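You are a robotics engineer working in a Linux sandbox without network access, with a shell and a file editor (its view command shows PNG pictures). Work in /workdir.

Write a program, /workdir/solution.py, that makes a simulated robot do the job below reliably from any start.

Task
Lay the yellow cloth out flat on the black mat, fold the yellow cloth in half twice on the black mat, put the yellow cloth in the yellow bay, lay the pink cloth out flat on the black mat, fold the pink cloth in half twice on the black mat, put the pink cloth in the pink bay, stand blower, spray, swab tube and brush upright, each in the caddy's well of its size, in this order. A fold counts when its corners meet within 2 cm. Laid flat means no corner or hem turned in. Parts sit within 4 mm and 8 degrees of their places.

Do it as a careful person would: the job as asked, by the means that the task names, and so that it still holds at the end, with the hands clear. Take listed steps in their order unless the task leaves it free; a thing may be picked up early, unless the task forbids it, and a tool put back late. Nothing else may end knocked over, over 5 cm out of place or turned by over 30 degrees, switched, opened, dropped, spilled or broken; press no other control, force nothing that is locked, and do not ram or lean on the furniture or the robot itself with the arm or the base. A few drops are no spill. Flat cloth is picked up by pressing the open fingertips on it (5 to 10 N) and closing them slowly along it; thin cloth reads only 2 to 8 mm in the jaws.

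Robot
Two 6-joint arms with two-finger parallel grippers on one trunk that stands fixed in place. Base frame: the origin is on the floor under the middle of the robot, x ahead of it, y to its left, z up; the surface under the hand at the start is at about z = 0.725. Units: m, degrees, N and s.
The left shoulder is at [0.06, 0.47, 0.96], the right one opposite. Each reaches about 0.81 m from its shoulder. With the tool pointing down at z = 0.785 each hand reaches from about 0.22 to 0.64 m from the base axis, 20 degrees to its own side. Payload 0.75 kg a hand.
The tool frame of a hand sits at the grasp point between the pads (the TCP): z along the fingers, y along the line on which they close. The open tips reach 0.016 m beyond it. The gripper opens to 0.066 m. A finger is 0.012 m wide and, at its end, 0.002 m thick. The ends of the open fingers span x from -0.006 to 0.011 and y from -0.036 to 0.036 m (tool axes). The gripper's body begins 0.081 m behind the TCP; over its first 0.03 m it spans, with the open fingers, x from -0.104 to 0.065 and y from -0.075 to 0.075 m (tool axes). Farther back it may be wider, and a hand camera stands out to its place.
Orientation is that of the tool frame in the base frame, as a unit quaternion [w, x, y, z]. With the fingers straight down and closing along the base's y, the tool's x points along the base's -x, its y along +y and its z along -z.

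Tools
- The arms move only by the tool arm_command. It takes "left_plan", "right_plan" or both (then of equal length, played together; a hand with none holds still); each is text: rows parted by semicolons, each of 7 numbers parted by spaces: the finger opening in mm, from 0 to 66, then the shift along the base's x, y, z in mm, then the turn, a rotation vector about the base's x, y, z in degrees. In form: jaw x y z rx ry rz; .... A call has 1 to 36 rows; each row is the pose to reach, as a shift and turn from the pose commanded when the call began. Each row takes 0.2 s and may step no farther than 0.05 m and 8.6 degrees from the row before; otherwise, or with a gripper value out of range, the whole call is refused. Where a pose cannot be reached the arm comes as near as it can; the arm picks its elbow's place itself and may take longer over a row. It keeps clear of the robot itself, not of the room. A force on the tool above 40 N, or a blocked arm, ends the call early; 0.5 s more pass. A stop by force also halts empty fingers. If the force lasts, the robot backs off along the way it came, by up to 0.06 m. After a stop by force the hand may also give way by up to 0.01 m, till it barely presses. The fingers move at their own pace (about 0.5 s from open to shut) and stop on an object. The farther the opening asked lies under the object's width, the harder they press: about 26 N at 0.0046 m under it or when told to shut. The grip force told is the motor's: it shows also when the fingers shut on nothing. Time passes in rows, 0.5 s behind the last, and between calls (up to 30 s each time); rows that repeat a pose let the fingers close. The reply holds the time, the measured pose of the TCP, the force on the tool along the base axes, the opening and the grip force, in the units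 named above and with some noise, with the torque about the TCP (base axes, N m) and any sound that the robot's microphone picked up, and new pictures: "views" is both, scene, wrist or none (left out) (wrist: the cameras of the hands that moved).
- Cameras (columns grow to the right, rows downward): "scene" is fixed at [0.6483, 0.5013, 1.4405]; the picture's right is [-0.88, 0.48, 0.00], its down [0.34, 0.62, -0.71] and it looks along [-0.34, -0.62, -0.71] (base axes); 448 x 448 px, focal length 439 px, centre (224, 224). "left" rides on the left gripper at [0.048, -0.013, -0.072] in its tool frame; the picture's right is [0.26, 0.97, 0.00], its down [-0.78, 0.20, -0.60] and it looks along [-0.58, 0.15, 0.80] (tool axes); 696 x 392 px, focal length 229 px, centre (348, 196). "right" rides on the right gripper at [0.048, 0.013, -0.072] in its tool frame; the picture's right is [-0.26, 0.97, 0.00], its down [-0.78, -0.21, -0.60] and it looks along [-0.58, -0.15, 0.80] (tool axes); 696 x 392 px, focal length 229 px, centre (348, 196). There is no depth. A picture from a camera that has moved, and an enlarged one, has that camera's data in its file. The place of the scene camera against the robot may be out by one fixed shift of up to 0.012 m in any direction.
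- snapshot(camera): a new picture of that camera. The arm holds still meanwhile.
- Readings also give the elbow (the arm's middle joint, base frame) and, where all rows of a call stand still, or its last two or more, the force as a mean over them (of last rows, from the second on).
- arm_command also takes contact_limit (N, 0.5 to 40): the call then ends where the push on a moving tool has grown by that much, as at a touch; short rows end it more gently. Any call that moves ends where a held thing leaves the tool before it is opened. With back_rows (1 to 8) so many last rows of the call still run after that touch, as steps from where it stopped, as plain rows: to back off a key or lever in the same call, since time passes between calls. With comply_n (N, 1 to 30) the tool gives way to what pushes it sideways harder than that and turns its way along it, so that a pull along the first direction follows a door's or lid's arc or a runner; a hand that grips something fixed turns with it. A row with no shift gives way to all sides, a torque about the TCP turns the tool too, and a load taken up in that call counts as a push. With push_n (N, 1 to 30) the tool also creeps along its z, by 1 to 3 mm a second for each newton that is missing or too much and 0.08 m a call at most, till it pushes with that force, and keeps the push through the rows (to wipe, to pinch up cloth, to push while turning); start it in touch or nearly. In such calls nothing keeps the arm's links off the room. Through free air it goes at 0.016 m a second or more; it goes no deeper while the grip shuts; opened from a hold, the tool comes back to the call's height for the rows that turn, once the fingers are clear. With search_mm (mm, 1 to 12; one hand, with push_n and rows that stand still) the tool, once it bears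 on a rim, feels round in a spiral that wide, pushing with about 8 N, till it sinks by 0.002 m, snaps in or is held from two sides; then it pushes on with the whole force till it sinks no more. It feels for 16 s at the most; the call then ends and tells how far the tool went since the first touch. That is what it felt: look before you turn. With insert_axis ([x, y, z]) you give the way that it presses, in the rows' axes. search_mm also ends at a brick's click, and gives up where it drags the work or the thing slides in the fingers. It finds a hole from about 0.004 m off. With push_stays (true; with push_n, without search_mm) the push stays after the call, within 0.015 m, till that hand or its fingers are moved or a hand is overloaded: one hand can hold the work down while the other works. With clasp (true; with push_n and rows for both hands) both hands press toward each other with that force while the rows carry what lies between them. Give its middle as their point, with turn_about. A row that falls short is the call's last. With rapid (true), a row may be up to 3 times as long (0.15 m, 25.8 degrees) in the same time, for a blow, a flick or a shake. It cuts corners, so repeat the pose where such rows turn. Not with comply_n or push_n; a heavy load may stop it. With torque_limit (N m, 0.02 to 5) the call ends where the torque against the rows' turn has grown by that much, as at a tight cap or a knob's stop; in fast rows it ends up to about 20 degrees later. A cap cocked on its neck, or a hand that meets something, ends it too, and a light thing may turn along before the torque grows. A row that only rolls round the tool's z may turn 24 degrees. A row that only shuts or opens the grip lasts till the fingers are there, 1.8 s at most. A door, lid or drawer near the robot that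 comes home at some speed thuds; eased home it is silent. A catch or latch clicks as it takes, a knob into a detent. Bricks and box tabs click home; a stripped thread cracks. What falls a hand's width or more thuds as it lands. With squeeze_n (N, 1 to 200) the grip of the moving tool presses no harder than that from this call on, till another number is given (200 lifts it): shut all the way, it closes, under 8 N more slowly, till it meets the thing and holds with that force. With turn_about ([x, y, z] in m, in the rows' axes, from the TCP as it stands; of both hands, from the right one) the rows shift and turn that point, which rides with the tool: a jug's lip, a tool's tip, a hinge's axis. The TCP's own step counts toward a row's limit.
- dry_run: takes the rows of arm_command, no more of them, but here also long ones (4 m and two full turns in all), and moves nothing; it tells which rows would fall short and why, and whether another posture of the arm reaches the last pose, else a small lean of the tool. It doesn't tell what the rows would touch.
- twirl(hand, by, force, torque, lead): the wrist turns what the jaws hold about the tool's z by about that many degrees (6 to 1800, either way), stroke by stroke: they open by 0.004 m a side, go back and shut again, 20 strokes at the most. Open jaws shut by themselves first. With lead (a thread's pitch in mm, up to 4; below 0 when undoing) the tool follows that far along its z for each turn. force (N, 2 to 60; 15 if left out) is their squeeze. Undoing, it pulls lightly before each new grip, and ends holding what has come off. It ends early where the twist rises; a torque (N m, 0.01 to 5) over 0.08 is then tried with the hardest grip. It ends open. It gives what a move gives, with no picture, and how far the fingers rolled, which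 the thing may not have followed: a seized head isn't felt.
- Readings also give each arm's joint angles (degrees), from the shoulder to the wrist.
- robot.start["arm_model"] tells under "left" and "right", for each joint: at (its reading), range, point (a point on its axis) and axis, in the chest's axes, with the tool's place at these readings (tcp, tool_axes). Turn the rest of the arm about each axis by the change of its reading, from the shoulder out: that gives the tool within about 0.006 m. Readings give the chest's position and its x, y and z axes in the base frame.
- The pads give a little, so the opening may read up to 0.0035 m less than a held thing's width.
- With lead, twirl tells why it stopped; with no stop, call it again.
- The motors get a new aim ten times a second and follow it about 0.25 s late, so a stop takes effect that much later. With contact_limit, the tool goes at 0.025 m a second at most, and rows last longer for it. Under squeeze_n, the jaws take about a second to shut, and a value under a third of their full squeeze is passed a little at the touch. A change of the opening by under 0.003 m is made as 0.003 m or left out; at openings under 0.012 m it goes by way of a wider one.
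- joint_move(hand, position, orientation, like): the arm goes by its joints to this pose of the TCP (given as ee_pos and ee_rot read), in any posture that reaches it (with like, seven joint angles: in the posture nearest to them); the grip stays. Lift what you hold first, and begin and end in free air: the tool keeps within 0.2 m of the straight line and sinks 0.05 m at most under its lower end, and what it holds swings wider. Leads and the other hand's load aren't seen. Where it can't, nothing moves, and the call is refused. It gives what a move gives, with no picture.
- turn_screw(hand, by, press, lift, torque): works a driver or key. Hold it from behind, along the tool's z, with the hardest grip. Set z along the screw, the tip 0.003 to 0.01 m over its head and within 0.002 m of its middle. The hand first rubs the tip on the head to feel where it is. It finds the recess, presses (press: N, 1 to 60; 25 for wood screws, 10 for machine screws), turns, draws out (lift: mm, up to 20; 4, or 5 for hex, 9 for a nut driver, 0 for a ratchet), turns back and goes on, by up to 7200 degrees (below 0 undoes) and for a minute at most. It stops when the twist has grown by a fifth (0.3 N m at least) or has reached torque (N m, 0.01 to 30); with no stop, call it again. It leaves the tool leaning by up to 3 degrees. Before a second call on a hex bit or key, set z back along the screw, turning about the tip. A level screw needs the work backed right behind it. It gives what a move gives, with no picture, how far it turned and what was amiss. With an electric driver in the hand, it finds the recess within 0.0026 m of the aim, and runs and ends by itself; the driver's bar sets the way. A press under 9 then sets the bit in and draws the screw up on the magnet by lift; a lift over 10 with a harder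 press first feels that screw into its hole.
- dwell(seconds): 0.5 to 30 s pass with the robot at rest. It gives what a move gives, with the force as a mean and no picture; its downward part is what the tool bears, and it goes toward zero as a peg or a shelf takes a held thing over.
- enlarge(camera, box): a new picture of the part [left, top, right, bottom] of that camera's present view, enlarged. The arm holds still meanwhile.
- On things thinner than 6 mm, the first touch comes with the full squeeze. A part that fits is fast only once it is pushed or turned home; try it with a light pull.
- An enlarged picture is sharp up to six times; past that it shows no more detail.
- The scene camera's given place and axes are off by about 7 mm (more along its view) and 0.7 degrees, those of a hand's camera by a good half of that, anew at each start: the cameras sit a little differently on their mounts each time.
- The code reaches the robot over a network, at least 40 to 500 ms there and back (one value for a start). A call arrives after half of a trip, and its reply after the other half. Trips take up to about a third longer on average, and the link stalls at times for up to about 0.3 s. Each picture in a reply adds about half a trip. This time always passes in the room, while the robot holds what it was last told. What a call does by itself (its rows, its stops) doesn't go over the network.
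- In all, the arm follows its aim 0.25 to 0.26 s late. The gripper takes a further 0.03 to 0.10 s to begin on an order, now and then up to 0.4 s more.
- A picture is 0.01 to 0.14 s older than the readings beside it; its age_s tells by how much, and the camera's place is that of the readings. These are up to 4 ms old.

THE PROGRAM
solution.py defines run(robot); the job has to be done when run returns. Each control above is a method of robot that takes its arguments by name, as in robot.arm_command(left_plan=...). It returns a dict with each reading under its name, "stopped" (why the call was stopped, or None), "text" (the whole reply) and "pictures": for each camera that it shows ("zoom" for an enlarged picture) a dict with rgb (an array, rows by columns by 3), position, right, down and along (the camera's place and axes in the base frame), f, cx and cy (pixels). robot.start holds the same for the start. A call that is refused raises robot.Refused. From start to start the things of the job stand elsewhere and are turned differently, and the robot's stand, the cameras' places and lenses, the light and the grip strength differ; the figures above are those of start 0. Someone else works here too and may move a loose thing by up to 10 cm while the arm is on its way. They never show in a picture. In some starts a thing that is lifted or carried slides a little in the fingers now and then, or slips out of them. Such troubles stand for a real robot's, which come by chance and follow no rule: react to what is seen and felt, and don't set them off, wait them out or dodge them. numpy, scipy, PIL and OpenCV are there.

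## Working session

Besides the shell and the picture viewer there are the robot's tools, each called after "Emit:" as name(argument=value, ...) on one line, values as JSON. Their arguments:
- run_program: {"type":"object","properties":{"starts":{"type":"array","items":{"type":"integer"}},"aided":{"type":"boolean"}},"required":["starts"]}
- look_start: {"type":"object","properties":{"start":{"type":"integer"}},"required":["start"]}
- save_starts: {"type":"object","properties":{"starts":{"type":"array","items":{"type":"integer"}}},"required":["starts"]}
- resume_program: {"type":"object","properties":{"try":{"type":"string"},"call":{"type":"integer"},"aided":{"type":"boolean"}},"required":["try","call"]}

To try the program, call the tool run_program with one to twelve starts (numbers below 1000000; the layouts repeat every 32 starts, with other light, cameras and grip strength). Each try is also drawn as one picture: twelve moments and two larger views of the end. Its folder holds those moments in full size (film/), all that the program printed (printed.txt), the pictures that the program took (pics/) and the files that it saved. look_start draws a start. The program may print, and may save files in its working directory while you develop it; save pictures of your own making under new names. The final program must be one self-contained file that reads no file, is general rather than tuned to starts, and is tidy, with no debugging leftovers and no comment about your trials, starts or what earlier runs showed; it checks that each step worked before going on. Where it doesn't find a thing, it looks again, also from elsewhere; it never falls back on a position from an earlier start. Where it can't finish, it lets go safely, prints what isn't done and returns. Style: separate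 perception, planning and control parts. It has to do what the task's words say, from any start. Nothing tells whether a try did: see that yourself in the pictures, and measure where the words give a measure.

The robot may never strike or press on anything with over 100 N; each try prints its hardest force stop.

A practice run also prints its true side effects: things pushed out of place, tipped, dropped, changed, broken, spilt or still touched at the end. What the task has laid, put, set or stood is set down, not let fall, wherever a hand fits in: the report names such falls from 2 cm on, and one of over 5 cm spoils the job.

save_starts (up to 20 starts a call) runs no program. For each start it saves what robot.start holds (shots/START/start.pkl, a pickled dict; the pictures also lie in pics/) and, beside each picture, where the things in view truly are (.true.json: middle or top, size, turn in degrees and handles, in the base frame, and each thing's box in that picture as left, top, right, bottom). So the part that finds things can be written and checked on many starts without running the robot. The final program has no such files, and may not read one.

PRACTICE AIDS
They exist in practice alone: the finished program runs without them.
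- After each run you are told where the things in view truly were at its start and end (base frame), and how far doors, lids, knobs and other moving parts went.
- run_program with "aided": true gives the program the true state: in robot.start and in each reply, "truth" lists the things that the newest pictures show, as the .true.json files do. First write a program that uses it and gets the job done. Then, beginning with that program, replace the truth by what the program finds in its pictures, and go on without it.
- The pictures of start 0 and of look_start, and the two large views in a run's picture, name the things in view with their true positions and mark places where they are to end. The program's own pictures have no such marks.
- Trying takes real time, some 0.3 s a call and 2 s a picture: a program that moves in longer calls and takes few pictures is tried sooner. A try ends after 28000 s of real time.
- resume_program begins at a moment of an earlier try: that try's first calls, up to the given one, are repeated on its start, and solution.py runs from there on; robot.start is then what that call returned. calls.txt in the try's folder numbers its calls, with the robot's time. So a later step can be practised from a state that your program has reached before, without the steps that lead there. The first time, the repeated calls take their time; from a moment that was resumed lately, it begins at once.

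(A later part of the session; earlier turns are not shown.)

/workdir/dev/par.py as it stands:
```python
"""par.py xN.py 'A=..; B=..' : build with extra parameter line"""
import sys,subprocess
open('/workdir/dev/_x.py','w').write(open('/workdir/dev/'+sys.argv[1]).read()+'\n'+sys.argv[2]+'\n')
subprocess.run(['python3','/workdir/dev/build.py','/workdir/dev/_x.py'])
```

```bash
cd /workdir; wc -l src/*.py; cat src/f_run.py; cat dev/x42.py; ls
```

```text
   188 src/a_geometry.py
   284 src/b_perception.py
   210 src/b_perception2.py
   221 src/b_perception3.py
    91 src/c_planning.py
   511 src/c_planning2.py
   103 src/c_planning3.py
   299 src/d_control.py
    56 src/e_job.py
   317 src/e_job2.py
   221 src/e_job3.py
    24 src/f_run.py
  2525 total


# --------------------------------------------------------------------------------------
# The job: all of it
# --------------------------------------------------------------------------------------
def clear_hands(rig):
    """Opens the hands and takes them up to their places of rest."""
    rig.grip({hand: FULL_OPEN for hand in HANDS}, rows=3)
    rig.rest(*HANDS)


def run(robot):
    rig = Rig(robot)
    items = ItemJob(rig)
    steps = [("find the mat and the caddy", lambda: calibrate(rig))]
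    steps += [(f"fold and stow the {colour} cloth", lambda colour=colour: ClothJob(rig, colour).do()) for colour in BAY_CENTRES]
    steps += [(f"stand the {item.name} in its well", lambda item=item: items.stand(item)) for item in ITEMS]
    try:
        while steps:
            steps[0][1]()
            steps.pop(0)
    except (Unfinished, robot.Refused) as trouble:
        print(f"Stopped: {trouble}. Not done: " + "; ".join(name for name, _ in steps))
    clear_hands(rig)
def run(robot):
    rig=Rig(robot); calibrate(rig); ClothJob.MOVES=30
    find=ClothJob.find
    def timed(s,*a):
        if _ST['t']>LIMIT: raise Unfinished('time')
        return find(s,*a)
    ClothJob.find=timed
    for colour in ('yellow','pink'):
        try: ClothJob(rig,colour).do()
        except Unfinished as e: dbg('UNFINISHED',e); break
LIMIT=580
dbg.txt
dev
pics
runs
shots
solution.py
src
start0
view
```

```bash
cd /workdir; cat src/e_job2.py
```

```text
# --------------------------------------------------------------------------------------
# The job: one cloth
# --------------------------------------------------------------------------------------
class ClothJob:
    """Lays one cloth flat, folds it twice and puts it in its bay, looking after each move."""

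    MOVES = 30

    def __init__(self, rig, colour):
        self.rig, self.colour = rig, colour
        self.other_colour = next(other for other in BAY_CENTRES if other != colour)
        self.table = Table(rig.kinematics, rig.calibration.place("mat"), rig.calibration.place("caddy"), np.zeros((0, 2)))
        self.bay = self.table.caddy.apply(at_height(BAY_CENTRES[colour], 0.0))[:2]
        self.history, self.expected = History(), None

    def silhouette(self, view, grid, colour):
        return cloth_silhouette(view, colour, grid, barred=over_caddy(self.table.caddy, grid.points(0.0), 0.003))

    def places_to_look(self):
        """Where the cloth should be, then where the scene camera shows it, then all over the table."""
        if self.expected is not None:
            yield self.expected
        self.rig.rest(*HANDS)
        shape = self.silhouette(self.rig.look("scene"), Grid(np.array([0.15, -0.6]), np.array([0.8, 0.55]), 0.002), self.colour)
        if shape:
            yield shape.centre
        yield from (self.table.on_mat(0.0, y) for y in (0.0, 0.25, 0.45))

    def find(self, cover=0.16):
        """The cloth's silhouette, from a viewpoint that shows all of it."""
        for centre in self.places_to_look():
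            best = None
            for attempt in range(3):
                hand = "left" if centre[1] > (0.08 if attempt < 2 else -0.05) else "right"
                view, grid = self.rig.survey(hand, centre, cover + 0.02 * attempt, 0.07)
                shape = self.silhouette(view, grid, self.colour)
                if shape is None:
                    break
                shape.view = view  #dbg
                best = min(best or shape, shape, key=lambda found: found.hidden)
                if shape.hidden < 0.015:
                    break
                dbg("hidden", shape.hidden); draw(shape, view, "hidden")  #dbg
                centre = (shape.rim.min(axis=0) + shape.rim.max(axis=0)) / 2
            if best:
                other = self.silhouette(view, grid, self.other_colour)
                self.table.other_cloth = other.rim if other else self.table.other_cloth
                self.expected = best.centre
                report(self, best); checkpoint(self, 'see')  #dbg
                return best
        raise Unfinished(f"the {self.colour} cloth was not found")

    def lies_open(self, quad):
        """Whether the cloth lies on the mat and open but for its very edges."""
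        dbg("quad", mm(quad.lengths), "dent bulge blunt skew margin", mm([quad.dent, quad.bulge, quad.blunt, quad.skew, quad.margin_on(self.table.mat, MAT_SIZE)]), mm(quad.blunts))  #dbg
        return (np.all(np.abs(quad.lengths - CLOTH_SIDE + 0.018) < 0.034) and quad.skew < 0.035 and quad.dent < 0.035
                and quad.blunt < 0.04 and quad.margin_on(self.table.mat, MAT_SIZE) > -0.015)

    def stroke_out(self, plan):
        if plan:
            hand, stroke = plan
            if self.rig.approach({hand: stroke}):
                self.rig.iron({hand: stroke})
            self.rig.withdraw([hand])

    def iron(self, sheet):
        """Strokes out the edges that are turned up or in. Gives the sheet as it then lies."""
        tried = []
        for _ in range(2):
            lacks = plan_ironing(find_lacks(sheet), tried)
            offsets(self, sheet, "iron"); dbg("lacks", [(each.rank, mm(each.depth)) for each in lacks])  #dbg
            plans = list(filter(None, [ironing_stroke(self.table, lack) for lack in lacks]))
            if not plans or not self.lies_open(sheet):
                break
            tried += lacks
            draw(sheet.shape, sheet.shape.view, "iron", [(s.pose.tip[:2], s.pose.tip[:2] + 1.8 * s.drift[:2]) for _, s in plans])  #dbg
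            for plan in plans:
                self.stroke_out(plan)
            sheet = Quad(self.find())
        return sheet

    def lay_flat(self):
        """Spreads the cloth by ever better corners, and irons it, till it lies flat on the mat."""
        best_area, idle, tolerance = 0.0, 0, 0.012
        for _ in range(self.MOVES):
            sheet = Quad(self.find())
            if self.table.is_crowded and self.make_room():
                continue
            if self.lies_open(sheet):
                sheet = self.iron(sheet)
                worst = max(lack.depth for lack in find_lacks(sheet))
                dbg("worst", mm(worst))  #dbg
                if worst < tolerance and sheet.skew < 0.02 and sheet.margin_on(self.table.mat, MAT_SIZE) > -0.008:
                    return sheet
                if worst >= tolerance:
                    self.history.tucked, self.history.trail = True, None
                tolerance += 0.001
            shape = sheet.shape
            best_area, idle = (shape.area, 0) if shape.area > best_area + 0.003 else (best_area, idle + 1)
            self.history.in_vain = idle > 0 and shape.area < 0.8 * CLOTH_SIDE ** 2
            stuck = idle > 3 and self.history.in_vain
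            spread = None if stuck else plan_spread(self.table, shape, self.history)
            if spread:
                show(shape, "spread", spread.grasps, spread.handles)  #dbg
                (self.lay_by_hem if spread.lay else self.spread)(spread)
                continue
            drag = plan_drag(self.table, shape, self.history)
            if drag is None:
                raise Unfinished(f"the {self.colour} cloth is out of reach")
            show(shape, "drag", {drag.hand: drag.grasp}, {drag.hand: drag.handle})  #dbg
            self.drag(drag)
            best_area, idle = 0.0, 0
        raise Unfinished(f"the {self.colour} cloth could not be laid flat")

    def make_room(self):
        """Drags the other cloth away from the mat. Gives whether it could be reached."""
        other = ClothJob(self.rig, self.other_colour)
        other.expected = self.table.other_cloth.mean(axis=0)
        shape = other.find()
        plan = plan_drag(other.table, shape, other.history, aside=True) or plan_drag(other.table, shape, other.history)
        if plan:
            show(shape, "drag", {plan.hand: plan.grasp}, {plan.hand: plan.handle}); dbg("ROOM")  #dbg
            other.drag(plan)
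            self.table.other_cloth, self.history = np.zeros((0, 2)), History()
        return plan is not None

    def take(self, grasps, handles):
        """Takes hold and lifts a little. If a hand is empty, lets go again and notes where."""
        rig = self.rig
        if len(rig.take(grasps)) == len(grasps):
            rig.shift({hand: 0.025 * UP for hand in grasps}, speed=0.08)
            state(rig, grasps, "lifted")  #dbg
        empty = [hand for hand in grasps if hand not in rig.holding(grasps) or rig.jaw[hand] > 0]
        if empty:
            dbg("MISSED", empty)  #dbg
            self.history.missed += [handles[hand].point for hand in empty]
            rig.let_go(grasps)
        return not empty

    def set_down(self, hands):
        """After a move was cut short: lowers whatever the hands hold on to the table."""
        rig = self.rig
        dbg("SET DOWN")  #dbg
        ends = {hand: rig.pose(hand) for hand in hands}
        aside = at_height(self.table.on_mat(0.0, 0.05) - np.mean([pose.tip[:2] for pose in ends.values()], axis=0), 0.0)
        for height in (max(0.82, *(pose.tip[2] for pose in ends.values())), MAT_Z + 0.035):
            rig.follow({hand: leaning_into_reach(rig.kinematics[hand], tip_pose(at_height(pose.tip + aside, height), pose.R))
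                        for hand, pose in ends.items()}, speed=0.12)
        rig.let_go(hands)
        self.history, self.expected = History(), self.table.on_mat(0.0, 0.05)

    def drag(self, plan):
        rig, hand = self.rig, plan.hand
        if not self.take({hand: plan.grasp}, {hand: plan.handle}):
            return
        if rig.pursue({hand: plan.rise}, pause=2) or rig.pursue({hand: plan.lay}):
            return self.set_down([hand])
        rig.let_go([hand])
        start, end = plan.rise[-1].tip[:2], plan.lay[-1].tip[:2]
        self.history = History(unit(start - end), [end] * int(plan.handle.merit > 0.9))
        self.expected = end + 0.15 * self.history.trail

    def tauten(self, span, now):
        """Draws the hands apart till the cloth between them is taut. Gives its length, or None."""
        rig, now = self.rig, now.copy()
        length = span_state({hand: rig.pose(hand) for hand in HANDS})[4]
        for step in range(10):
            now[4] += 0.022
            stop = rig.follow(span.paths([now]), speed=0.07, pause=1)
            before, length = length, span_state({hand: rig.pose(hand) for hand in HANDS})[4]
            pull = (rig.force("right") - rig.force("left"))[:2] @ direction(now[3])
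            dbg("tauten", mm([now[4], length, length - before]), round(pull, 1))  #dbg
            if stop or len(rig.holding(HANDS)) < 2 or length > 0.34:
                break
            if pull > 16 or step and length - before < 0.01:
                return length - 0.004
        return None

    def spread(self, plan):
        """Hangs the cloth from both hands, draws it taut and trails it out."""
        rig, span = self.rig, plan.span
        if not self.take(plan.grasps, plan.handles):
            return
        *up, hanging = rise(self.table, {hand: rig.pose(hand) for hand in HANDS})
        if rig.pursue(span.paths([*up, hanging])):
            return self.set_down(HANDS)
        taut = self.tauten(span, hanging)
        length = taut or span_state({hand: rig.pose(hand) for hand in HANDS})[4]
        start, *lay = outward_lay(self.table, length)
        state(rig, HANDS, "taut neat False")  #dbg
        if (rig.pursue(span.paths(between([*hanging[:4], length, 0.0], start, 3)), pause=3)
                or rig.pursue(span.paths(lay), speed=0.15, pause=1)):
            return self.set_down(HANDS)
        ends = [rig.pose(hand).tip[:2] for hand in HANDS if plan.handles[hand].merit > 0.9]
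        rig.let_go(HANDS)
        self.history = History(direction(180), ends, doubled=taut is not None and taut > 0.255)
        self.expected = lay[-1][:2] + 0.115 * self.history.trail

    def lay_by_hem(self, plan):
        """Hangs the cloth from the ends of a hem and trails it on to the mat."""
        rig, span, (start, *lay) = self.rig, plan.span, plan.lay
        if not self.take(plan.grasps, plan.handles):
            return
        if rig.pursue(span.paths(rise(self.table, {hand: rig.pose(hand) for hand in HANDS}, plan.lay) + [start]), pause=5):
            return self.set_down(HANDS)
        rig.settle(HANDS, 0.002, 2, (0, 0, 1))
        state(rig, HANDS, "taut neat %s" % ("In" if lay[-1][0] < start[0] else "Out"))  #dbg
        if rig.pursue(span.paths(lay), speed=0.15, pause=1):
            return self.set_down(HANDS)
        state(rig, HANDS, "laid")  #dbg
        onward = unit(lay[-1][:2] - start[:2])
        self.unroll({hand: unit(onward + 0.27 * side * direction(start[3])) for hand, side in SIDES.items()})
        self.history, self.expected = History(direction(180)), lay[-1][:2] - 0.1 * onward

    def unroll(self, ways):
        """Lets go of an edge that was trailed to its place, and strokes out what the fingers had rolled up."""
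        rig = self.rig
        strokes = unrolling_strokes(rig.kinematics, {hand: rig.pose(hand) for hand in ways}, ways)
        dbg("unroll", list(strokes))  #dbg
        rig.grip({hand: 34.0 for hand in ways})
        rig.shift({hand: 0.03 * UP for hand in ways}, speed=0.1)
        if strokes:
            rig.iron(strokes)
        rig.withdraw(ways)

    def sweep_off(self, span, lay):
        """Opens the hands a little and goes on, so that the trailing fingers lay down what was held."""
        now, onward = lay[-1], np.array([*unit(lay[-1][:2] - lay[-2][:2]), 0.0, 0.0, 0.0, 0.0])
        self.rig.grip({hand: 26.0 for hand in HANDS})
        self.rig.follow(span.paths([now + 0.03 * onward + [0, 0, 0.002, 0, 0, 0],
                                    now + 0.04 * onward + [0, 0, 0.05, 0, 0.03, -now[5]]]), speed=0.08)
        self.rig.withdraw(HANDS)

    def fold_lengthwise(self, sheet):
        """Lifts the cloth by the middles of its side hems and trails it on to the mat, doubled."""
        rig = self.rig
        plan = plan_first_fold(self.table, sheet, self.bay)
        if plan is None:
            return None
        grasps, span, end = plan
        show(sheet.shape, "fold1", grasps)  #dbg
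        if len(rig.take(grasps)) < 2:
            rig.let_go(HANDS)
            return None
        up, lay = first_fold_states(span_state({hand: rig.pose(hand) for hand in HANDS}), end)
        if rig.pursue(span.paths(up), speed=0.1, pause=2) or rig.pursue(span.paths(lay), speed=0.1, pause=1):
            self.set_down(HANDS)
            return None
        state(rig, HANDS, "laid")  #dbg
        self.sweep_off(span, lay)
        self.expected = lay[-1][:2] + [0.055, 0.0]
        strip = Quad(self.find(0.14))
        dbg("strip", mm(strip.lengths), "dent bulge blunt skew margin", mm([strip.dent, strip.bulge, strip.blunt, strip.skew, strip.margin_on(self.table.mat, MAT_SIZE)]))  #dbg
        show(strip.shape, "strip", {}); offsets(self, strip, "strip"); checkpoint(self, "strip")  #dbg
        return strip if is_neat_strip(strip) else None

    def fold_across(self, strip):
        """Scoops up both layers of the strip's right end and turns that half over on to the left one."""
        rig, hand = self.rig, "right"
        arm = rig.kinematics[hand]
        grasp = next(iter(scoops(arm, at_height(strip.rim_at(0), MAT_Z), strip.inward(0), 33.0, 7.5, drift=0.014)), None)
        if grasp is None or not rig.take({hand: grasp}):
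            rig.let_go([hand])
            return None
        along = unit(strip.middle_of(2) - strip.middle_of(0))
        if rig.pursue({hand: second_fold_path(arm, grasp, strip.middle_of(2) - 0.022 * along)}, speed=0.1, pause=1):
            self.set_down([hand])
            return None
        rig.settle([hand], 0.003, 2)
        state(rig, [hand], "laid")  #dbg
        self.unroll({hand: along})
        rig.look("scene"); spread_of(self.colour)  #dbg
        self.stroke_out(ironing_stroke(self.table, Lack(strip.corners[2] + 0.004 * left_of(along), direction(heading(along) - 30), 0.03, 0)))
        self.expected = strip.centre + 0.06 * along
        packet = Quad(self.find(0.1))
        dbg("packet", mm(packet.lengths), "dent bulge blunt skew margin", mm([packet.dent, packet.bulge, packet.blunt, packet.skew, packet.margin_on(self.table.mat, MAT_SIZE)]))  #dbg
        show(packet.shape, "packet", {}); offsets(self, packet, "packet"); checkpoint(self, "packet")  #dbg
        return packet

    def stow(self, packet):
        """Draws the folded cloth by its fold, low over the caddy's wall, into its bay."""
        rig, hand = self.rig, "right"
        arm = rig.kinematics[hand]
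        grasp = next(iter(scoops(arm, at_height(packet.middle_of(0), MAT_Z), packet.inward(0), 32.0, 12.0, drift=0.014, force=7.0)), None)
        if grasp is None or not rig.take({hand: grasp}):
            rig.let_go([hand])
            return False
        way, sweep = stowing_paths(arm, grasp, rig.pose(hand).tip[:2], self.bay, self.table.caddy)
        if rig.pursue({hand: way}, speed=0.08, pause=1):
            self.set_down([hand])
            return False
        rig.settle([hand], 0.003, 2)
        state(rig, [hand], "laid")  #dbg
        rig.grip({hand: 22.0})
        rig.follow({hand: sweep}, speed=0.06)
        view, grid = rig.survey(hand, self.bay, 0.085, 0.02, (0.3,))
        dimg("bay", grid.sample(view, view.rgb, 0.735)[0]); dsave("bay", (view, grid, dict(_ST["truth"]))); spread_of(self.colour); checkpoint(self, "bay")  #dbg
        caddy = self.table.caddy
        for stroke in nudges(arm, at_height(self.bay + caddy.R[:2, :2] @ [0.025, 0.015], BAY_Z + 0.005), 0.011 * caddy.R[:2, 1])[:1]:
            rig.nudge(hand, stroke)
        view, grid = rig.survey(hand, self.bay, 0.085, 0.02, (0.3,))
        dsave("bay", (view, grid, dict(_ST["truth"]))); spread_of(self.colour)  #dbg
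        return True

    def do(self):
        _ST["cloth"] = self.colour  #dbg
        for _ in range(3):
            sheet = self.lay_flat()
            checkpoint(self, "flat")  #dbg
            strip = self.fold_lengthwise(sheet)
            packet = strip and self.fold_across(strip)
            if packet and self.stow(packet):
                return
            self.history = History(direction(0), doubled=True)
        raise Unfinished(f"the {self.colour} cloth could not be folded and put in its bay")
```

```bash
cd /workdir; cp -r src dev/src_083; python3 dev/par.py x42.py 'LIMIT=600'; tail -5 solution.py; cat src/c_planning2.py
```

```text
LIMIT=600


run=wrap_run(run)


# --------------------------------------------------------------------------------------
# Planning: taking hold of cloth
# --------------------------------------------------------------------------------------
SIDES = {"left": 1, "right": -1}


def tilted(pose, toward, degrees):
    """The pose with its fingertips kept in place and pointing more toward a direction."""
    return tip_pose(pose.tip, turn(-np.radians(degrees) * at_height(left_of(toward), 0.0)) @ pose.R)


def leaning_into_reach(arm, pose):
    """The pose with its fingertips kept in place, leaning outward as far as it takes."""
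    for lean in range(0, 70, 2):
        leaning = tilted(pose, direction(radial(arm, pose.tip)), lean)
        if arm.inverse(leaning)[1] > 0.016:
            break
    return leaning


def rolled(arm, pose, toward, degrees):
    """The pose tilted by up to so many degrees, as far as the wrist stays well bent and off the trunk."""
    for tilt in np.linspace(0, degrees, 9)[1:] if degrees else ():
        if arm.inverse(tilted(pose, toward, tilt))[0][4] < np.radians(15) or arm.off_trunk(tilted(pose, toward, tilt)) < 0.001:
            return tilted(pose, toward, tilt - degrees / 8)
    return tilted(pose, toward, degrees)


def can_follow(arm, poses):
    """Whether the arm reaches all the poses, one after the other without unwinding a joint."""
    angles = np.array([arm.inverse(pose)[0] for pose in poses])
    return all(arm.reaches(pose, 0.008) for pose in poses) and np.abs(np.diff(angles, axis=0)).max() < np.radians(100)


def between(start, end, count):
    """So many even steps from one list of numbers to another, without the start."""
    return list(np.linspace(np.asarray(start, float), np.asarray(end, float), count + 1)[1:])


@dataclass
class Grasp:
    """The open fingertips press on at `pose`; the tool goes by `drift` while they shut."""

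    pose: Pose
    yaw: float
    opening: float
    drift: np.ndarray
    force: float
    cost: float

    @property
    def shut(self):
        return self.pose.shifted(self.drift)

    @property
    def fingertips(self):
        return self.pose.tip[:2] + np.outer([-1, 1], self.pose.R[:2, 1]) * self.opening / 2000


def grasps_at(arm, tip, closing, opening, tilt, drift, force, cost=0.0):
    """The ways to set both fingertips down round `tip`, closing along a direction."""
    found = []
    for yaw in heading(closing) + np.array([90, -90]):
        twist = abs(wrap(yaw - radial(arm, tip)))
        poses = ((lean, tilted(tip_pose(tip, tool_axes(yaw, lean if twist < 100 else -0.7 * lean)), closing, tilt))
                 for lean in range(0, 41, 4))
        poses = ((lean, pose) for lean, pose in poses if arm.reaches(pose) and arm.reaches(pose.shifted(drift + 0.04 * UP)))
        found += [Grasp(pose, yaw, opening, drift, force, cost + (lean / 40) ** 2 + (twist / 150) ** 2)
                  for lean, pose in itertools.islice(poses, 0, 7, 3)]
    return sorted(found, key=lambda grasp: grasp.cost)


def scoops(arm, edge, inward, opening=42.0, tilt=5.5, cost=0.0, beside=0.005, drift=0.011, force=8.5):
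    """Grasps of all the layers at an edge: the outer fingertip comes down beside it and
    pushes it up against the inner one."""
    middle = edge + at_height((opening / 2000 - beside) * inward, opening / 2000 * np.sin(np.radians(tilt)))
    return grasps_at(arm, middle, inward, opening, tilt, at_height(drift * inward, edge[2] - middle[2]), force, cost)


def steep_scoops(arm, edge, inward):
    """Scoops in which the inner fingertip keeps clear of the cloth till they shut."""
    return scoops(arm, edge, inward, 42.0, 12.0, drift=0.003, force=6.0)


def ironing_strokes(arm, middle, outward, cost=0.0):
    """Strokes that turn out an edge: one fingertip pins the cloth while the other, opening,
    runs under what is turned in and over the crease."""
    return grasps_at(arm, at_height(middle, MAT_Z), outward, 8.0, 3.5, at_height(0.032 * outward, 0.002), 7.0, cost)


def nudges(arm, middle, shift):
    """Strokes in which both fingertips, side by side, push the top layer along."""
    return grasps_at(arm, middle, left_of(unit(shift)), 30.0, 0.0, at_height(shift, 0.0), 7.0)


def pinches(arm, middle, closing, opening=40.0, cost=0.0):
    """Grasps of the top layer alone: both fingertips press on it and raise a ridge."""
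    return grasps_at(arm, middle, closing, opening, 0.0, np.zeros(3), 8.0, cost)


@dataclass
class Span:
    """Two hands that hold the ends of a line. A state of it is: x, y and z of its middle,
    its heading from right to left, its length, and the fingers' roll toward its right."""

    arms: dict
    twists: dict

    def poses(self, state):
        x, y, z, bearing, length, roll = state
        along = direction(bearing)
        for pitch in range(0, 41, 6):
            poses = {}
            for hand, side in SIDES.items():
                axes = tool_axes(bearing + self.twists[hand], pitch, heading(-side * along))
                pose = tip_pose(np.array([x, y, z]) + at_height(side * length / 2 * along, 0.0), axes)
                poses[hand] = leaning_into_reach(self.arms[hand], rolled(self.arms[hand], pose, -left_of(along), roll))
            if hands_gap(*poses.values()) > 0.015:
                break
        return poses

    def paths(self, states):
        poses = [self.poses(state) for state in states]
        return {hand: [pair[hand] for pair in poses] for hand in HANDS}

    def can_follow(self, grasps, states):
        paths = self.paths(states)
        return (all(can_follow(self.arms[hand], [grasps[hand].shut] + paths[hand]) for hand in HANDS)
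                and all(hands_gap(*pair) > 0.005 for pair in zip(*paths.values())))


def span_state(poses):
    """The state of the line between the fingertips at these poses."""
    across = (poses["left"].tip - poses["right"].tip)[:2]
    return np.array([*(poses["left"].tip + poses["right"].tip) / 2, 90 + wrap(heading(across) - 90), norm(across), 0.0])


def grasp_pairs(options):
    """Pairs of grasps that keep the hands clear of each other, the handiest first."""
    for pair in sorted(itertools.product(options["left"], options["right"]), key=lambda pair: pair[0].cost + pair[1].cost):
        if all(hands_gap(*(grasp.pose.toward(grasp.shut, share) for grasp in pair)) > 0.01 for share in (0, 1)):
            yield dict(zip(HANDS, pair))


# --------------------------------------------------------------------------------------
# Planning: opening a crumpled cloth
# --------------------------------------------------------------------------------------
@dataclass
class Table:
    """What the cloth's plans need to know of the place of work."""

    arms: dict
    mat: Pose
    caddy: Pose
    other_cloth: np.ndarray

    def surface(self, place):
        on_mat = np.all(np.abs(self.mat.inverse().apply(at_height(place, 0.0))[:2]) < MAT_SIZE / 2)
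        return at_height(place, MAT_Z if on_mat else TABLE_Z)

    def is_clear(self, grasp):
        """Whether the fingertips keep on the table and off the caddy and the other cloth."""
        return not any(tip[0] < self.on_mat(-0.17, 0.0)[0] or over_caddy(self.caddy, tip, 0.015)
                       or (np.linalg.norm(self.other_cloth - tip, axis=1) < 0.018).any() for tip in grasp.fingertips)

    def on_mat(self, x, y):
        """A place given from the mat's middle along its sides."""
        return self.mat.apply([x, y, 0.0])[:2]

    @property
    def is_crowded(self):
        """Whether the other cloth has come too near to the mat."""
        return bool((self.other_cloth[:, 1] < self.mat.p[1] + 0.21).any())

    @property
    def lane(self):
        """The y of the free lane, between both arms, in which a cloth is opened."""
        ahead = self.other_cloth[self.other_cloth[:, 1] > self.mat.p[1], 1]
        return float(np.clip(ahead.min(initial=1.0) - 0.17, self.mat.p[1] + 0.04, 0.0))


@dataclass
class Handle:
    """A place on a cloth's rim by which it may be taken."""

    point: np.ndarray
    inward: np.ndarray
    merit: float
    corner: Corner = None

    @property
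    def is_square(self):
        return self.corner is not None and abs(self.corner.angle - 90) < 22 and self.corner.crookedness < 0.002


@dataclass
class History:
    """What the last moves tell of a cloth: which way it trailed, where likely corners were let
    go, whether it may lie double, where a grasp came up empty, whether the last move was in
    vain, and whether an edge is tucked under, so that the cloth should be turned over."""

    trail: np.ndarray = None
    released: list = field(default_factory=list)
    doubled: bool = False
    missed: list = field(default_factory=list)
    in_vain: bool = False
    tucked: bool = False


def find_handles(shape, history):
    """The corners of the silhouette, by how likely each is a corner of the cloth, and plain
    places on its outer rim between them. What hung lowest, and so trailed, is a corner."""
    handles = []
    for corner in shape.corners:
        merit = 0.7 * np.exp(-((corner.angle - 90) / 25) ** 2 - (corner.crookedness / 0.003) ** 2) + 0.1
        if history.trail is not None:
            merit += 0.8 * np.exp((corner.point @ history.trail - shape.extent(history.trail)[1]) / 0.05)
        merit += (-0.4 if history.in_vain else 0.5) * any(norm(corner.point - place) < 0.055 for place in history.released)
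        square = corner.crookedness < 0.003
        handles.append(Handle(corner.point, corner.inward if square else shape.inward(corner.index), merit, corner))
    hull = cv2.convexHull((1000 * shape.rim).astype(np.float32))
    for index in range(0, len(shape.rim), 25):
        point = shape.rim[index]
        if cv2.pointPolygonTest(hull, tuple(1000 * point), True) < 5 and all(norm(point - h.point) > 0.02 for h in handles):
            handles.append(Handle(point, shape.inward(index), 0.0))
    for handle in handles:
        handle.merit -= 0.3 * sum(norm(handle.point - place) < 0.03 for place in history.missed)
    return handles


def handle_grasps(table, hand, shape, handle, history, toward=None):
    """Grasps by a handle, best on its side toward a place. They keep away from the very tip
    of a corner, which would stay curled from the crease."""
    arm, found = table.arms[hand], []
    if history.doubled != (sum(norm(handle.point - place) < 0.03 for place in history.missed) % 3 == 2):
        for swing, cost in ((-45, 0.0), (45, 0.0), (0, 1.0), (-75, 1.0), (75, 1.0)):
            target, closing = handle.point + 0.045 * handle.inward, direction(heading(handle.inward) + swing)
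            first, last = shape.section(target, closing, 0.07)
            if first < -0.023 and last > 0.023:
                found += pinches(arm, table.surface(target), closing, 42.0, cost)
        return [grasp for grasp in found if table.is_clear(grasp)]
    index = int(np.linalg.norm(shape.rim - handle.point, axis=1).argmin())
    pointed = handle.corner is not None and handle.corner.angle < 135
    for run, swing in itertools.product((-38, 38) if pointed else (-30, 0, 30), (0, -30, 30)):
        site = (index + run) % len(shape.rim)
        aside = 0.0 if toward is None or not pointed else 1 - unit(shape.rim[site] - handle.point) @ unit(toward - handle.point)
        closing = direction(heading(shape.inward(site, 12)) + swing)
        found += scoops(arm, table.surface(shape.rim[site]), closing, cost=(swing / 60) ** 2 + 0.3 * aside)
    return [grasp for grasp in found if table.is_clear(grasp)]


def hem_direction(handle, other):
    """The direction of the straight hem that leads from a square corner toward another, or None."""
    if not handle.is_square:
        return None
    hem = max((handle.corner.ahead, handle.corner.behind), key=lambda way: way @ (other.point - handle.point))
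    return hem if hem @ unit(other.point - handle.point) > 0.85 else None


@dataclass
class Spread:
    """A plan to take a cloth by two places, draw them apart and lay it out. Only for a hem is
    the `lay` known beforehand: it is drawn to just under its length, since a hard pull would
    crease it from end to end."""

    handles: dict
    grasps: dict
    span: Span
    lay: list = None


def rise(table, poses, lay=None):
    """The states from where the hands took hold up to where the cloth hangs free."""
    now = span_state(poses)
    return between(now, [*(lay[0][:4] if lay else (0.36, table.lane, MAT_Z + 0.3, 90.0)), now[4], 0.0], 4)


def outward_lay(table, length):
    """Trails the cloth out away from the robot, which leaves its lowest corners handy."""
    start = np.array([max(table.on_mat(-0.165, 0)[0], 0.27), table.lane, MAT_Z + 0.28, 90.0, length, 0.0])
    return [start] + between(start, [start[0] + 0.335, table.lane, MAT_Z + 0.022, 90.0, length, 0.0], 6)


def mat_lay(table, length, way):
    """Trails a cloth that hangs from one hem over the mat, square with it: outward if `way` is 1,
    inward if it is -1. Its lower hem touches down while the hands already move, so that it stays behind."""
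    bearing, hanging = heading(table.mat.R[:, 1]), CLOTH_SIDE - 0.026
    landing, end = (max(-0.018, 0.41 - table.mat.p[0]) - CLOTH_SIDE / 2, hanging) if way > 0 else (0.12, hanging - 0.011)
    states = [[*table.on_mat(max(landing + way * x, 0.25 - table.mat.p[0]), 0.019), MAT_Z + z, bearing, length, 0.0]
              for x, z in ((-0.05, hanging + 0.07), (-0.038, hanging + 0.034), (0.012, hanging + 0.008), (end, 0.016))]
    return [np.array(state) for state in states[:-1]] + between(*states[-2:], 6)


def hem_grasps(table, hand, shape, handle, hem, history):
    """Scoops across a hem, as near to its end as it lies straight; after a miss, of the other kind."""
    inward = left_of(hem) * np.sign(left_of(hem) @ handle.inward)
    misses = sum(norm(handle.point - place) < 0.03 for place in history.missed)
    for run in (0.021, 0.028, 0.035):
        inside = handle.point + run * hem + 0.02 * inward
        first, _ = shape.section(inside, inward, 0.04)
        if first < -0.014:
            arm, edge = table.arms[hand], table.surface(inside + first * inward)
            found = steep_scoops(arm, edge, inward) if misses % 2 else scoops(arm, edge, inward, 36.0, 4.0)
            return [grasp for grasp in found if table.is_clear(grasp)]
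    return []


def hem_spread(table, shape, handles, history):
    """A spread by the two ends of one hem, which is to end on the mat, or None. The side on
    which the fingers made their creases stays on top, unless an edge is tucked under."""
    hems = {hand: hem_direction(handles[hand], handles[other]) for hand, other in zip(HANDS, HANDS[::-1])}
    if history.doubled or any(hem is None for hem in hems.values()):
        return None
    options = {hand: hem_grasps(table, hand, shape, handles[hand], hem, history) for hand, hem in hems.items()}
    for grasps in itertools.islice(grasp_pairs(options), 4):
        span = Span(table.arms, {hand: grasps[hand].yaw - heading(-side * hems[hand]) for hand, side in SIDES.items()})
        shut = {hand: grasp.shut for hand, grasp in grasps.items()}
        hem = handles["left"].point - handles["right"].point
        lies_beyond = (shape.centre - handles["right"].point) @ left_of(hem) < 0
        lay = mat_lay(table, span_state(shut)[4] + CLOTH_SIDE - norm(hem) - 0.007, -1 if lies_beyond != history.tucked else 1)
        if span.can_follow(grasps, rise(table, shut, lay) + lay):
            return Spread(handles, grasps, span, lay)
    return None


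def rough_spread(table, shape, handles, history):
    options = {hand: handle_grasps(table, hand, shape, handles[hand], history, handles[other].point)
               for hand, other in zip(HANDS, HANDS[::-1])}
    for grasps in itertools.islice(grasp_pairs(options), 4):
        shut = {hand: grasp.shut for hand, grasp in grasps.items()}
        _, _, _, bearing, length, _ = span_state(shut)
        span = Span(table.arms, {hand: grasp.yaw - bearing for hand, grasp in grasps.items()})
        if span.can_follow(grasps, rise(table, shut) + outward_lay(table, length)):
            return Spread(handles, grasps, span)
    return None


def pair_merit(shape, one, other):
    """Best are two likely corners a side's length apart, with all the cloth on one side of them."""
    length = norm(one.point - other.point)
    offsets = (shape.rim - one.point) @ left_of(unit(other.point - one.point))
    beyond = min(offsets.max(), -offsets.min())
    return one.merit + other.merit - 8 * max(0.0, 0.23 - length) - 20 * max(0.0, length - 0.275) - 12 * beyond


def near_hem(shape):
    """The ends of the side toward the robot, if the cloth lies nearly open and that side is whole."""
    quad = Quad(shape)
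    if shape.area < 0.7 * CLOTH_SIDE ** 2 or abs(quad.lengths[3] - CLOTH_SIDE) > 0.02:
        return []
    corners = [Corner(quad.corners[k], unit(quad.sides[k]), -unit(quad.sides[k - 1]), 0.0, 0) for k in (3, 0)]
    return [{hand: Handle(corner.point, corner.inward, 1.0, corner) for hand, corner in zip(HANDS, corners)}]


def handle_pairs(shape, history):
    """Places for both hands, the most promising first."""
    pairs = [(pair_merit(shape, *pair), sorted(pair, key=lambda handle: -handle.point[1]))
             for pair in itertools.combinations(find_handles(shape, history), 2) if norm(pair[0].point - pair[1].point) > 0.15]
    return [dict(zip(HANDS, order)) for merit, pair in sorted(pairs, key=lambda entry: -entry[0])[:12] if merit > 0.6
            for order in [pair, pair[::-1]][:1 + (abs(unit(pair[0].point - pair[1].point)[1]) < 0.5)]]


def plan_spread(table, shape, history):
    """The most promising spread that the arms can do, by a hem if they can, or None."""
    pairs = handle_pairs(shape, history)
    for planner, handles in [*itertools.product([hem_spread], pairs[:6] + near_hem(shape)), *itertools.product([rough_spread], pairs)]:
        plan = planner(table, shape, handles, history)
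        if plan:
            dbg("spread merit", [round(float(h.merit), 2) for h in handles.values()], planner.__name__)  #dbg
            return plan
    return None


@dataclass
class Drag:
    """A plan to hang a cloth from one hand and trail it out."""

    hand: str
    handle: Handle
    grasp: Grasp
    rise: list
    lay: list


def drag_ends(table, hand, aside):
    """Where the hand begins and ends its trail: across the lane or, `aside`, far to the left of it."""
    if aside:
        start, end = table.on_mat(-0.1, 0.37), table.on_mat(0.16, 0.37)
    else:
        start = np.array([max(table.on_mat(-0.11, 0)[0], 0.32), table.lane - SIDES[hand] * 0.21])
        end = start + [0.12, SIDES[hand] * 0.39]
    return at_height(start, MAT_Z + 0.35), at_height(end, MAT_Z + 0.022)


def drag_by(table, hand, handle, grasp, aside):
    arm, (start, end) = table.arms[hand], drag_ends(table, hand, aside)
    first = radial(arm, grasp.shut.tip) + wrap(grasp.yaw - radial(arm, grasp.shut.tip))
    outward = radial(arm, (start + end) / 2)
    untwisted = wrap(first + heading(start - end) - heading(handle.inward) - outward)
    top = at_height(0.6 * grasp.shut.tip + 0.4 * start, start[2])
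    for limit in (120, 80, 40):
        yaw = outward + np.clip(untwisted, -limit, limit)
        halfway = [*top, (first + yaw) / 2]
        rise, lay = ([leaning_into_reach(arm, tip_pose(way[:3], tool_axes(way[3]))) for way in ways] for ways in (
            between([*grasp.shut.tip, first], halfway, 3) + between(halfway, [*start, yaw], 3),
            between([*start, yaw], [*end, yaw], 6)))
        if can_follow(arm, [grasp.shut] + rise + lay):
            return Drag(hand, handle, grasp, rise, lay)
    return None


def plan_drag(table, shape, history, aside=False):
    """A drag by the likeliest corner that a hand can get, or None."""
    handles = sorted(find_handles(shape, history), key=lambda handle: -handle.merit - 3 * norm(handle.point - shape.centre))
    for handle in handles:
        options = [(hand, grasp) for hand in HANDS for grasp in handle_grasps(table, hand, shape, handle, history)]
        for hand, grasp in sorted(options, key=lambda option: option[1].cost)[:5]:
            plan = drag_by(table, hand, handle, grasp, aside)
            if plan:
                return plan
    return None


# --------------------------------------------------------------------------------------
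# Planning: folding and stowing
# --------------------------------------------------------------------------------------
def plan_ironing(lacks, tried):
    """The places to iron next: the worst of the surest kind that is left, well apart. A place
    is tried again only if it has got better."""
    left = [lack for lack in lacks if lack.depth > 0.009 and not any(
        norm(lack.point - old.point) < 0.04 and lack.outward @ old.outward > 0.6 and lack.depth > old.depth - 0.004 for old in tried)]
    surest, chosen = max(1, min((lack.rank for lack in left), default=0)), []
    for lack in sorted(left, key=lambda lack: (-lack.depth - 0.3 * norm(lack.point - np.mean([each.point for each in lacks], axis=0)))):
        if lack.rank <= surest and all(norm(lack.point - other.point) > 0.07 for other in chosen):
            chosen.append(lack)
    return chosen


def ironing_stroke(table, lack):
    """A hand and its stroke that turns out an edge, or None if neither hand can."""
    options = []
    for swing in (0, -20, 20, -35, 35):
        outward = direction(heading(lack.outward) + swing)
        middle = lack.point - np.clip(lack.depth + 0.02, 0.035, 0.052) * outward
        if not over_caddy(table.caddy, middle + 0.067 * outward, 0.012):
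            options += [(hand, stroke) for hand in HANDS for stroke in ironing_strokes(table.arms[hand], middle, outward, (swing / 30) ** 2)]
    return min(options, key=lambda option: option[1].cost, default=None)


def unrolling_strokes(arms, held, ways):
    """The strokes that turn out, each its way, what hands at these poses let go."""
    options = {hand: [stroke for stroke in ironing_strokes(arms[hand], held[hand].tip[:2] - 0.033 * way, way)
                      if stroke.pose.R[:, 0] @ held[hand].R[:, 0] > 0] for hand, way in ways.items()}
    if len(options) == 2:
        return next(grasp_pairs(options), {})
    return {hand: found[0] for hand, found in options.items() if found}


def first_fold_states(now, end):
    """From the pinch up, out, and in again to `end`, the fold's place and heading. The hems
    first brush along the mat, which combs them back."""
    def state(run, z, slack, roll):
        return np.array([*(end[:2] - run * left_of(direction(end[2]))), MAT_Z + z, end[2], now[4] + slack, roll])

    up, start, combed = now + [0, 0, 0.145, 0, 0.008, 0], state(0.17, 0.135, 0.008, 0.0), state(0.1, 0.094, 0.006, 5.0)
    return between(now, up, 3) + between(up, start, 3), [state(0.155, 0.113, 0.008, 0.0), combed] + between(combed, state(0.0, 0.014, 0.0, 25.0), 5)


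def plan_first_fold(table, sheet, bay):
    """Pinches at the middles of the side hems, and a place for the fold in line with the bay."""
    nearer = -0.0025 * sheet.inward(3)
    options = {hand: pinches(table.arms[hand], at_height(sheet.middle_of(side) + 0.021 * sheet.inward(side) + nearer, MAT_Z),
                             unit(sheet.sides[side])) for hand, side in (("left", 2), ("right", 0))}
    in_line = table.mat.inverse().apply(at_height(bay, 0.0))[0] - 0.055
    for grasps in itertools.islice(grasp_pairs(options), 4):
        now = span_state({hand: grasp.shut for hand, grasp in grasps.items()})
        span = Span(table.arms, {hand: grasp.yaw - now[3] for hand, grasp in grasps.items()})
        for x in np.arange(np.clip(in_line, -0.11, -0.02), -0.12, -0.01):
            end = np.array([*table.on_mat(x, 0.013), heading(table.mat.R[:, 1])])
            if span.can_follow(grasps, sum(first_fold_states(now, end), [])):
                return grasps, span, end
    return None


def held_pose(arm, place, z, yaw, toward, tilt):
    return leaning_into_reach(arm, rolled(arm, tip_pose(at_height(place, z), tool_axes(yaw)), toward, tilt))


def second_fold_path(arm, grasp, end):
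    """The arc that turns the held edge over."""
    start = grasp.shut.tip[:2]
    return [held_pose(arm, start + share * (end - start), MAT_Z + z, grasp.yaw, unit(end - start), tilt) for share, z, tilt in (
        (0.08, 0.03, 5), (0.25, 0.07, 4), (0.5, 0.1, 0), (0.75, 0.08, 0), (0.95, 0.045, 0), (1.0, 0.018, 0))]


def stowing_paths(arm, grasp, start, bay, caddy):
    """The way of the held fold: over to the bay's line, over the wall and down at the bay's far
    side, the hand turning with the way; and the sweep that lays the fold down."""
    back = caddy.R[:2, 1]
    wall, end = bay + 0.09 * back, bay - 0.047 * back
    run, aside = (start - wall) @ back, (start - wall) - (start - wall) @ back * back
    shares = np.linspace(1, 0, 7)[1:]
    places = [wall + share * run * back + aside * np.sin(share * np.pi / 2) ** 3 for share in shares] + [bay + 0.03 * back, end + 0.008 * back, end]
    heights = [*np.interp(shares, (0, 0.3, 1), (0.052, 0.045, 0.012)), 0.05, 0.044, 0.022]
    trailing = [unit(before - place) for before, place in zip([start] + places, places)]
    twist = wrap(grasp.yaw - heading(grasp.drift))
    way = [held_pose(arm, place, MAT_Z + z, heading(unit(trail + back)) + twist, back, 12) for place, z, trail in zip(places, heights, trailing)]
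    return way, [held_pose(arm, end - run * back, MAT_Z + z, heading(back) + twist, back, tilt)
                 for run, z, tilt in ((0.015, 0.026, 8), (0.03, 0.038, 4), (0.03, 0.09, 0))]
```

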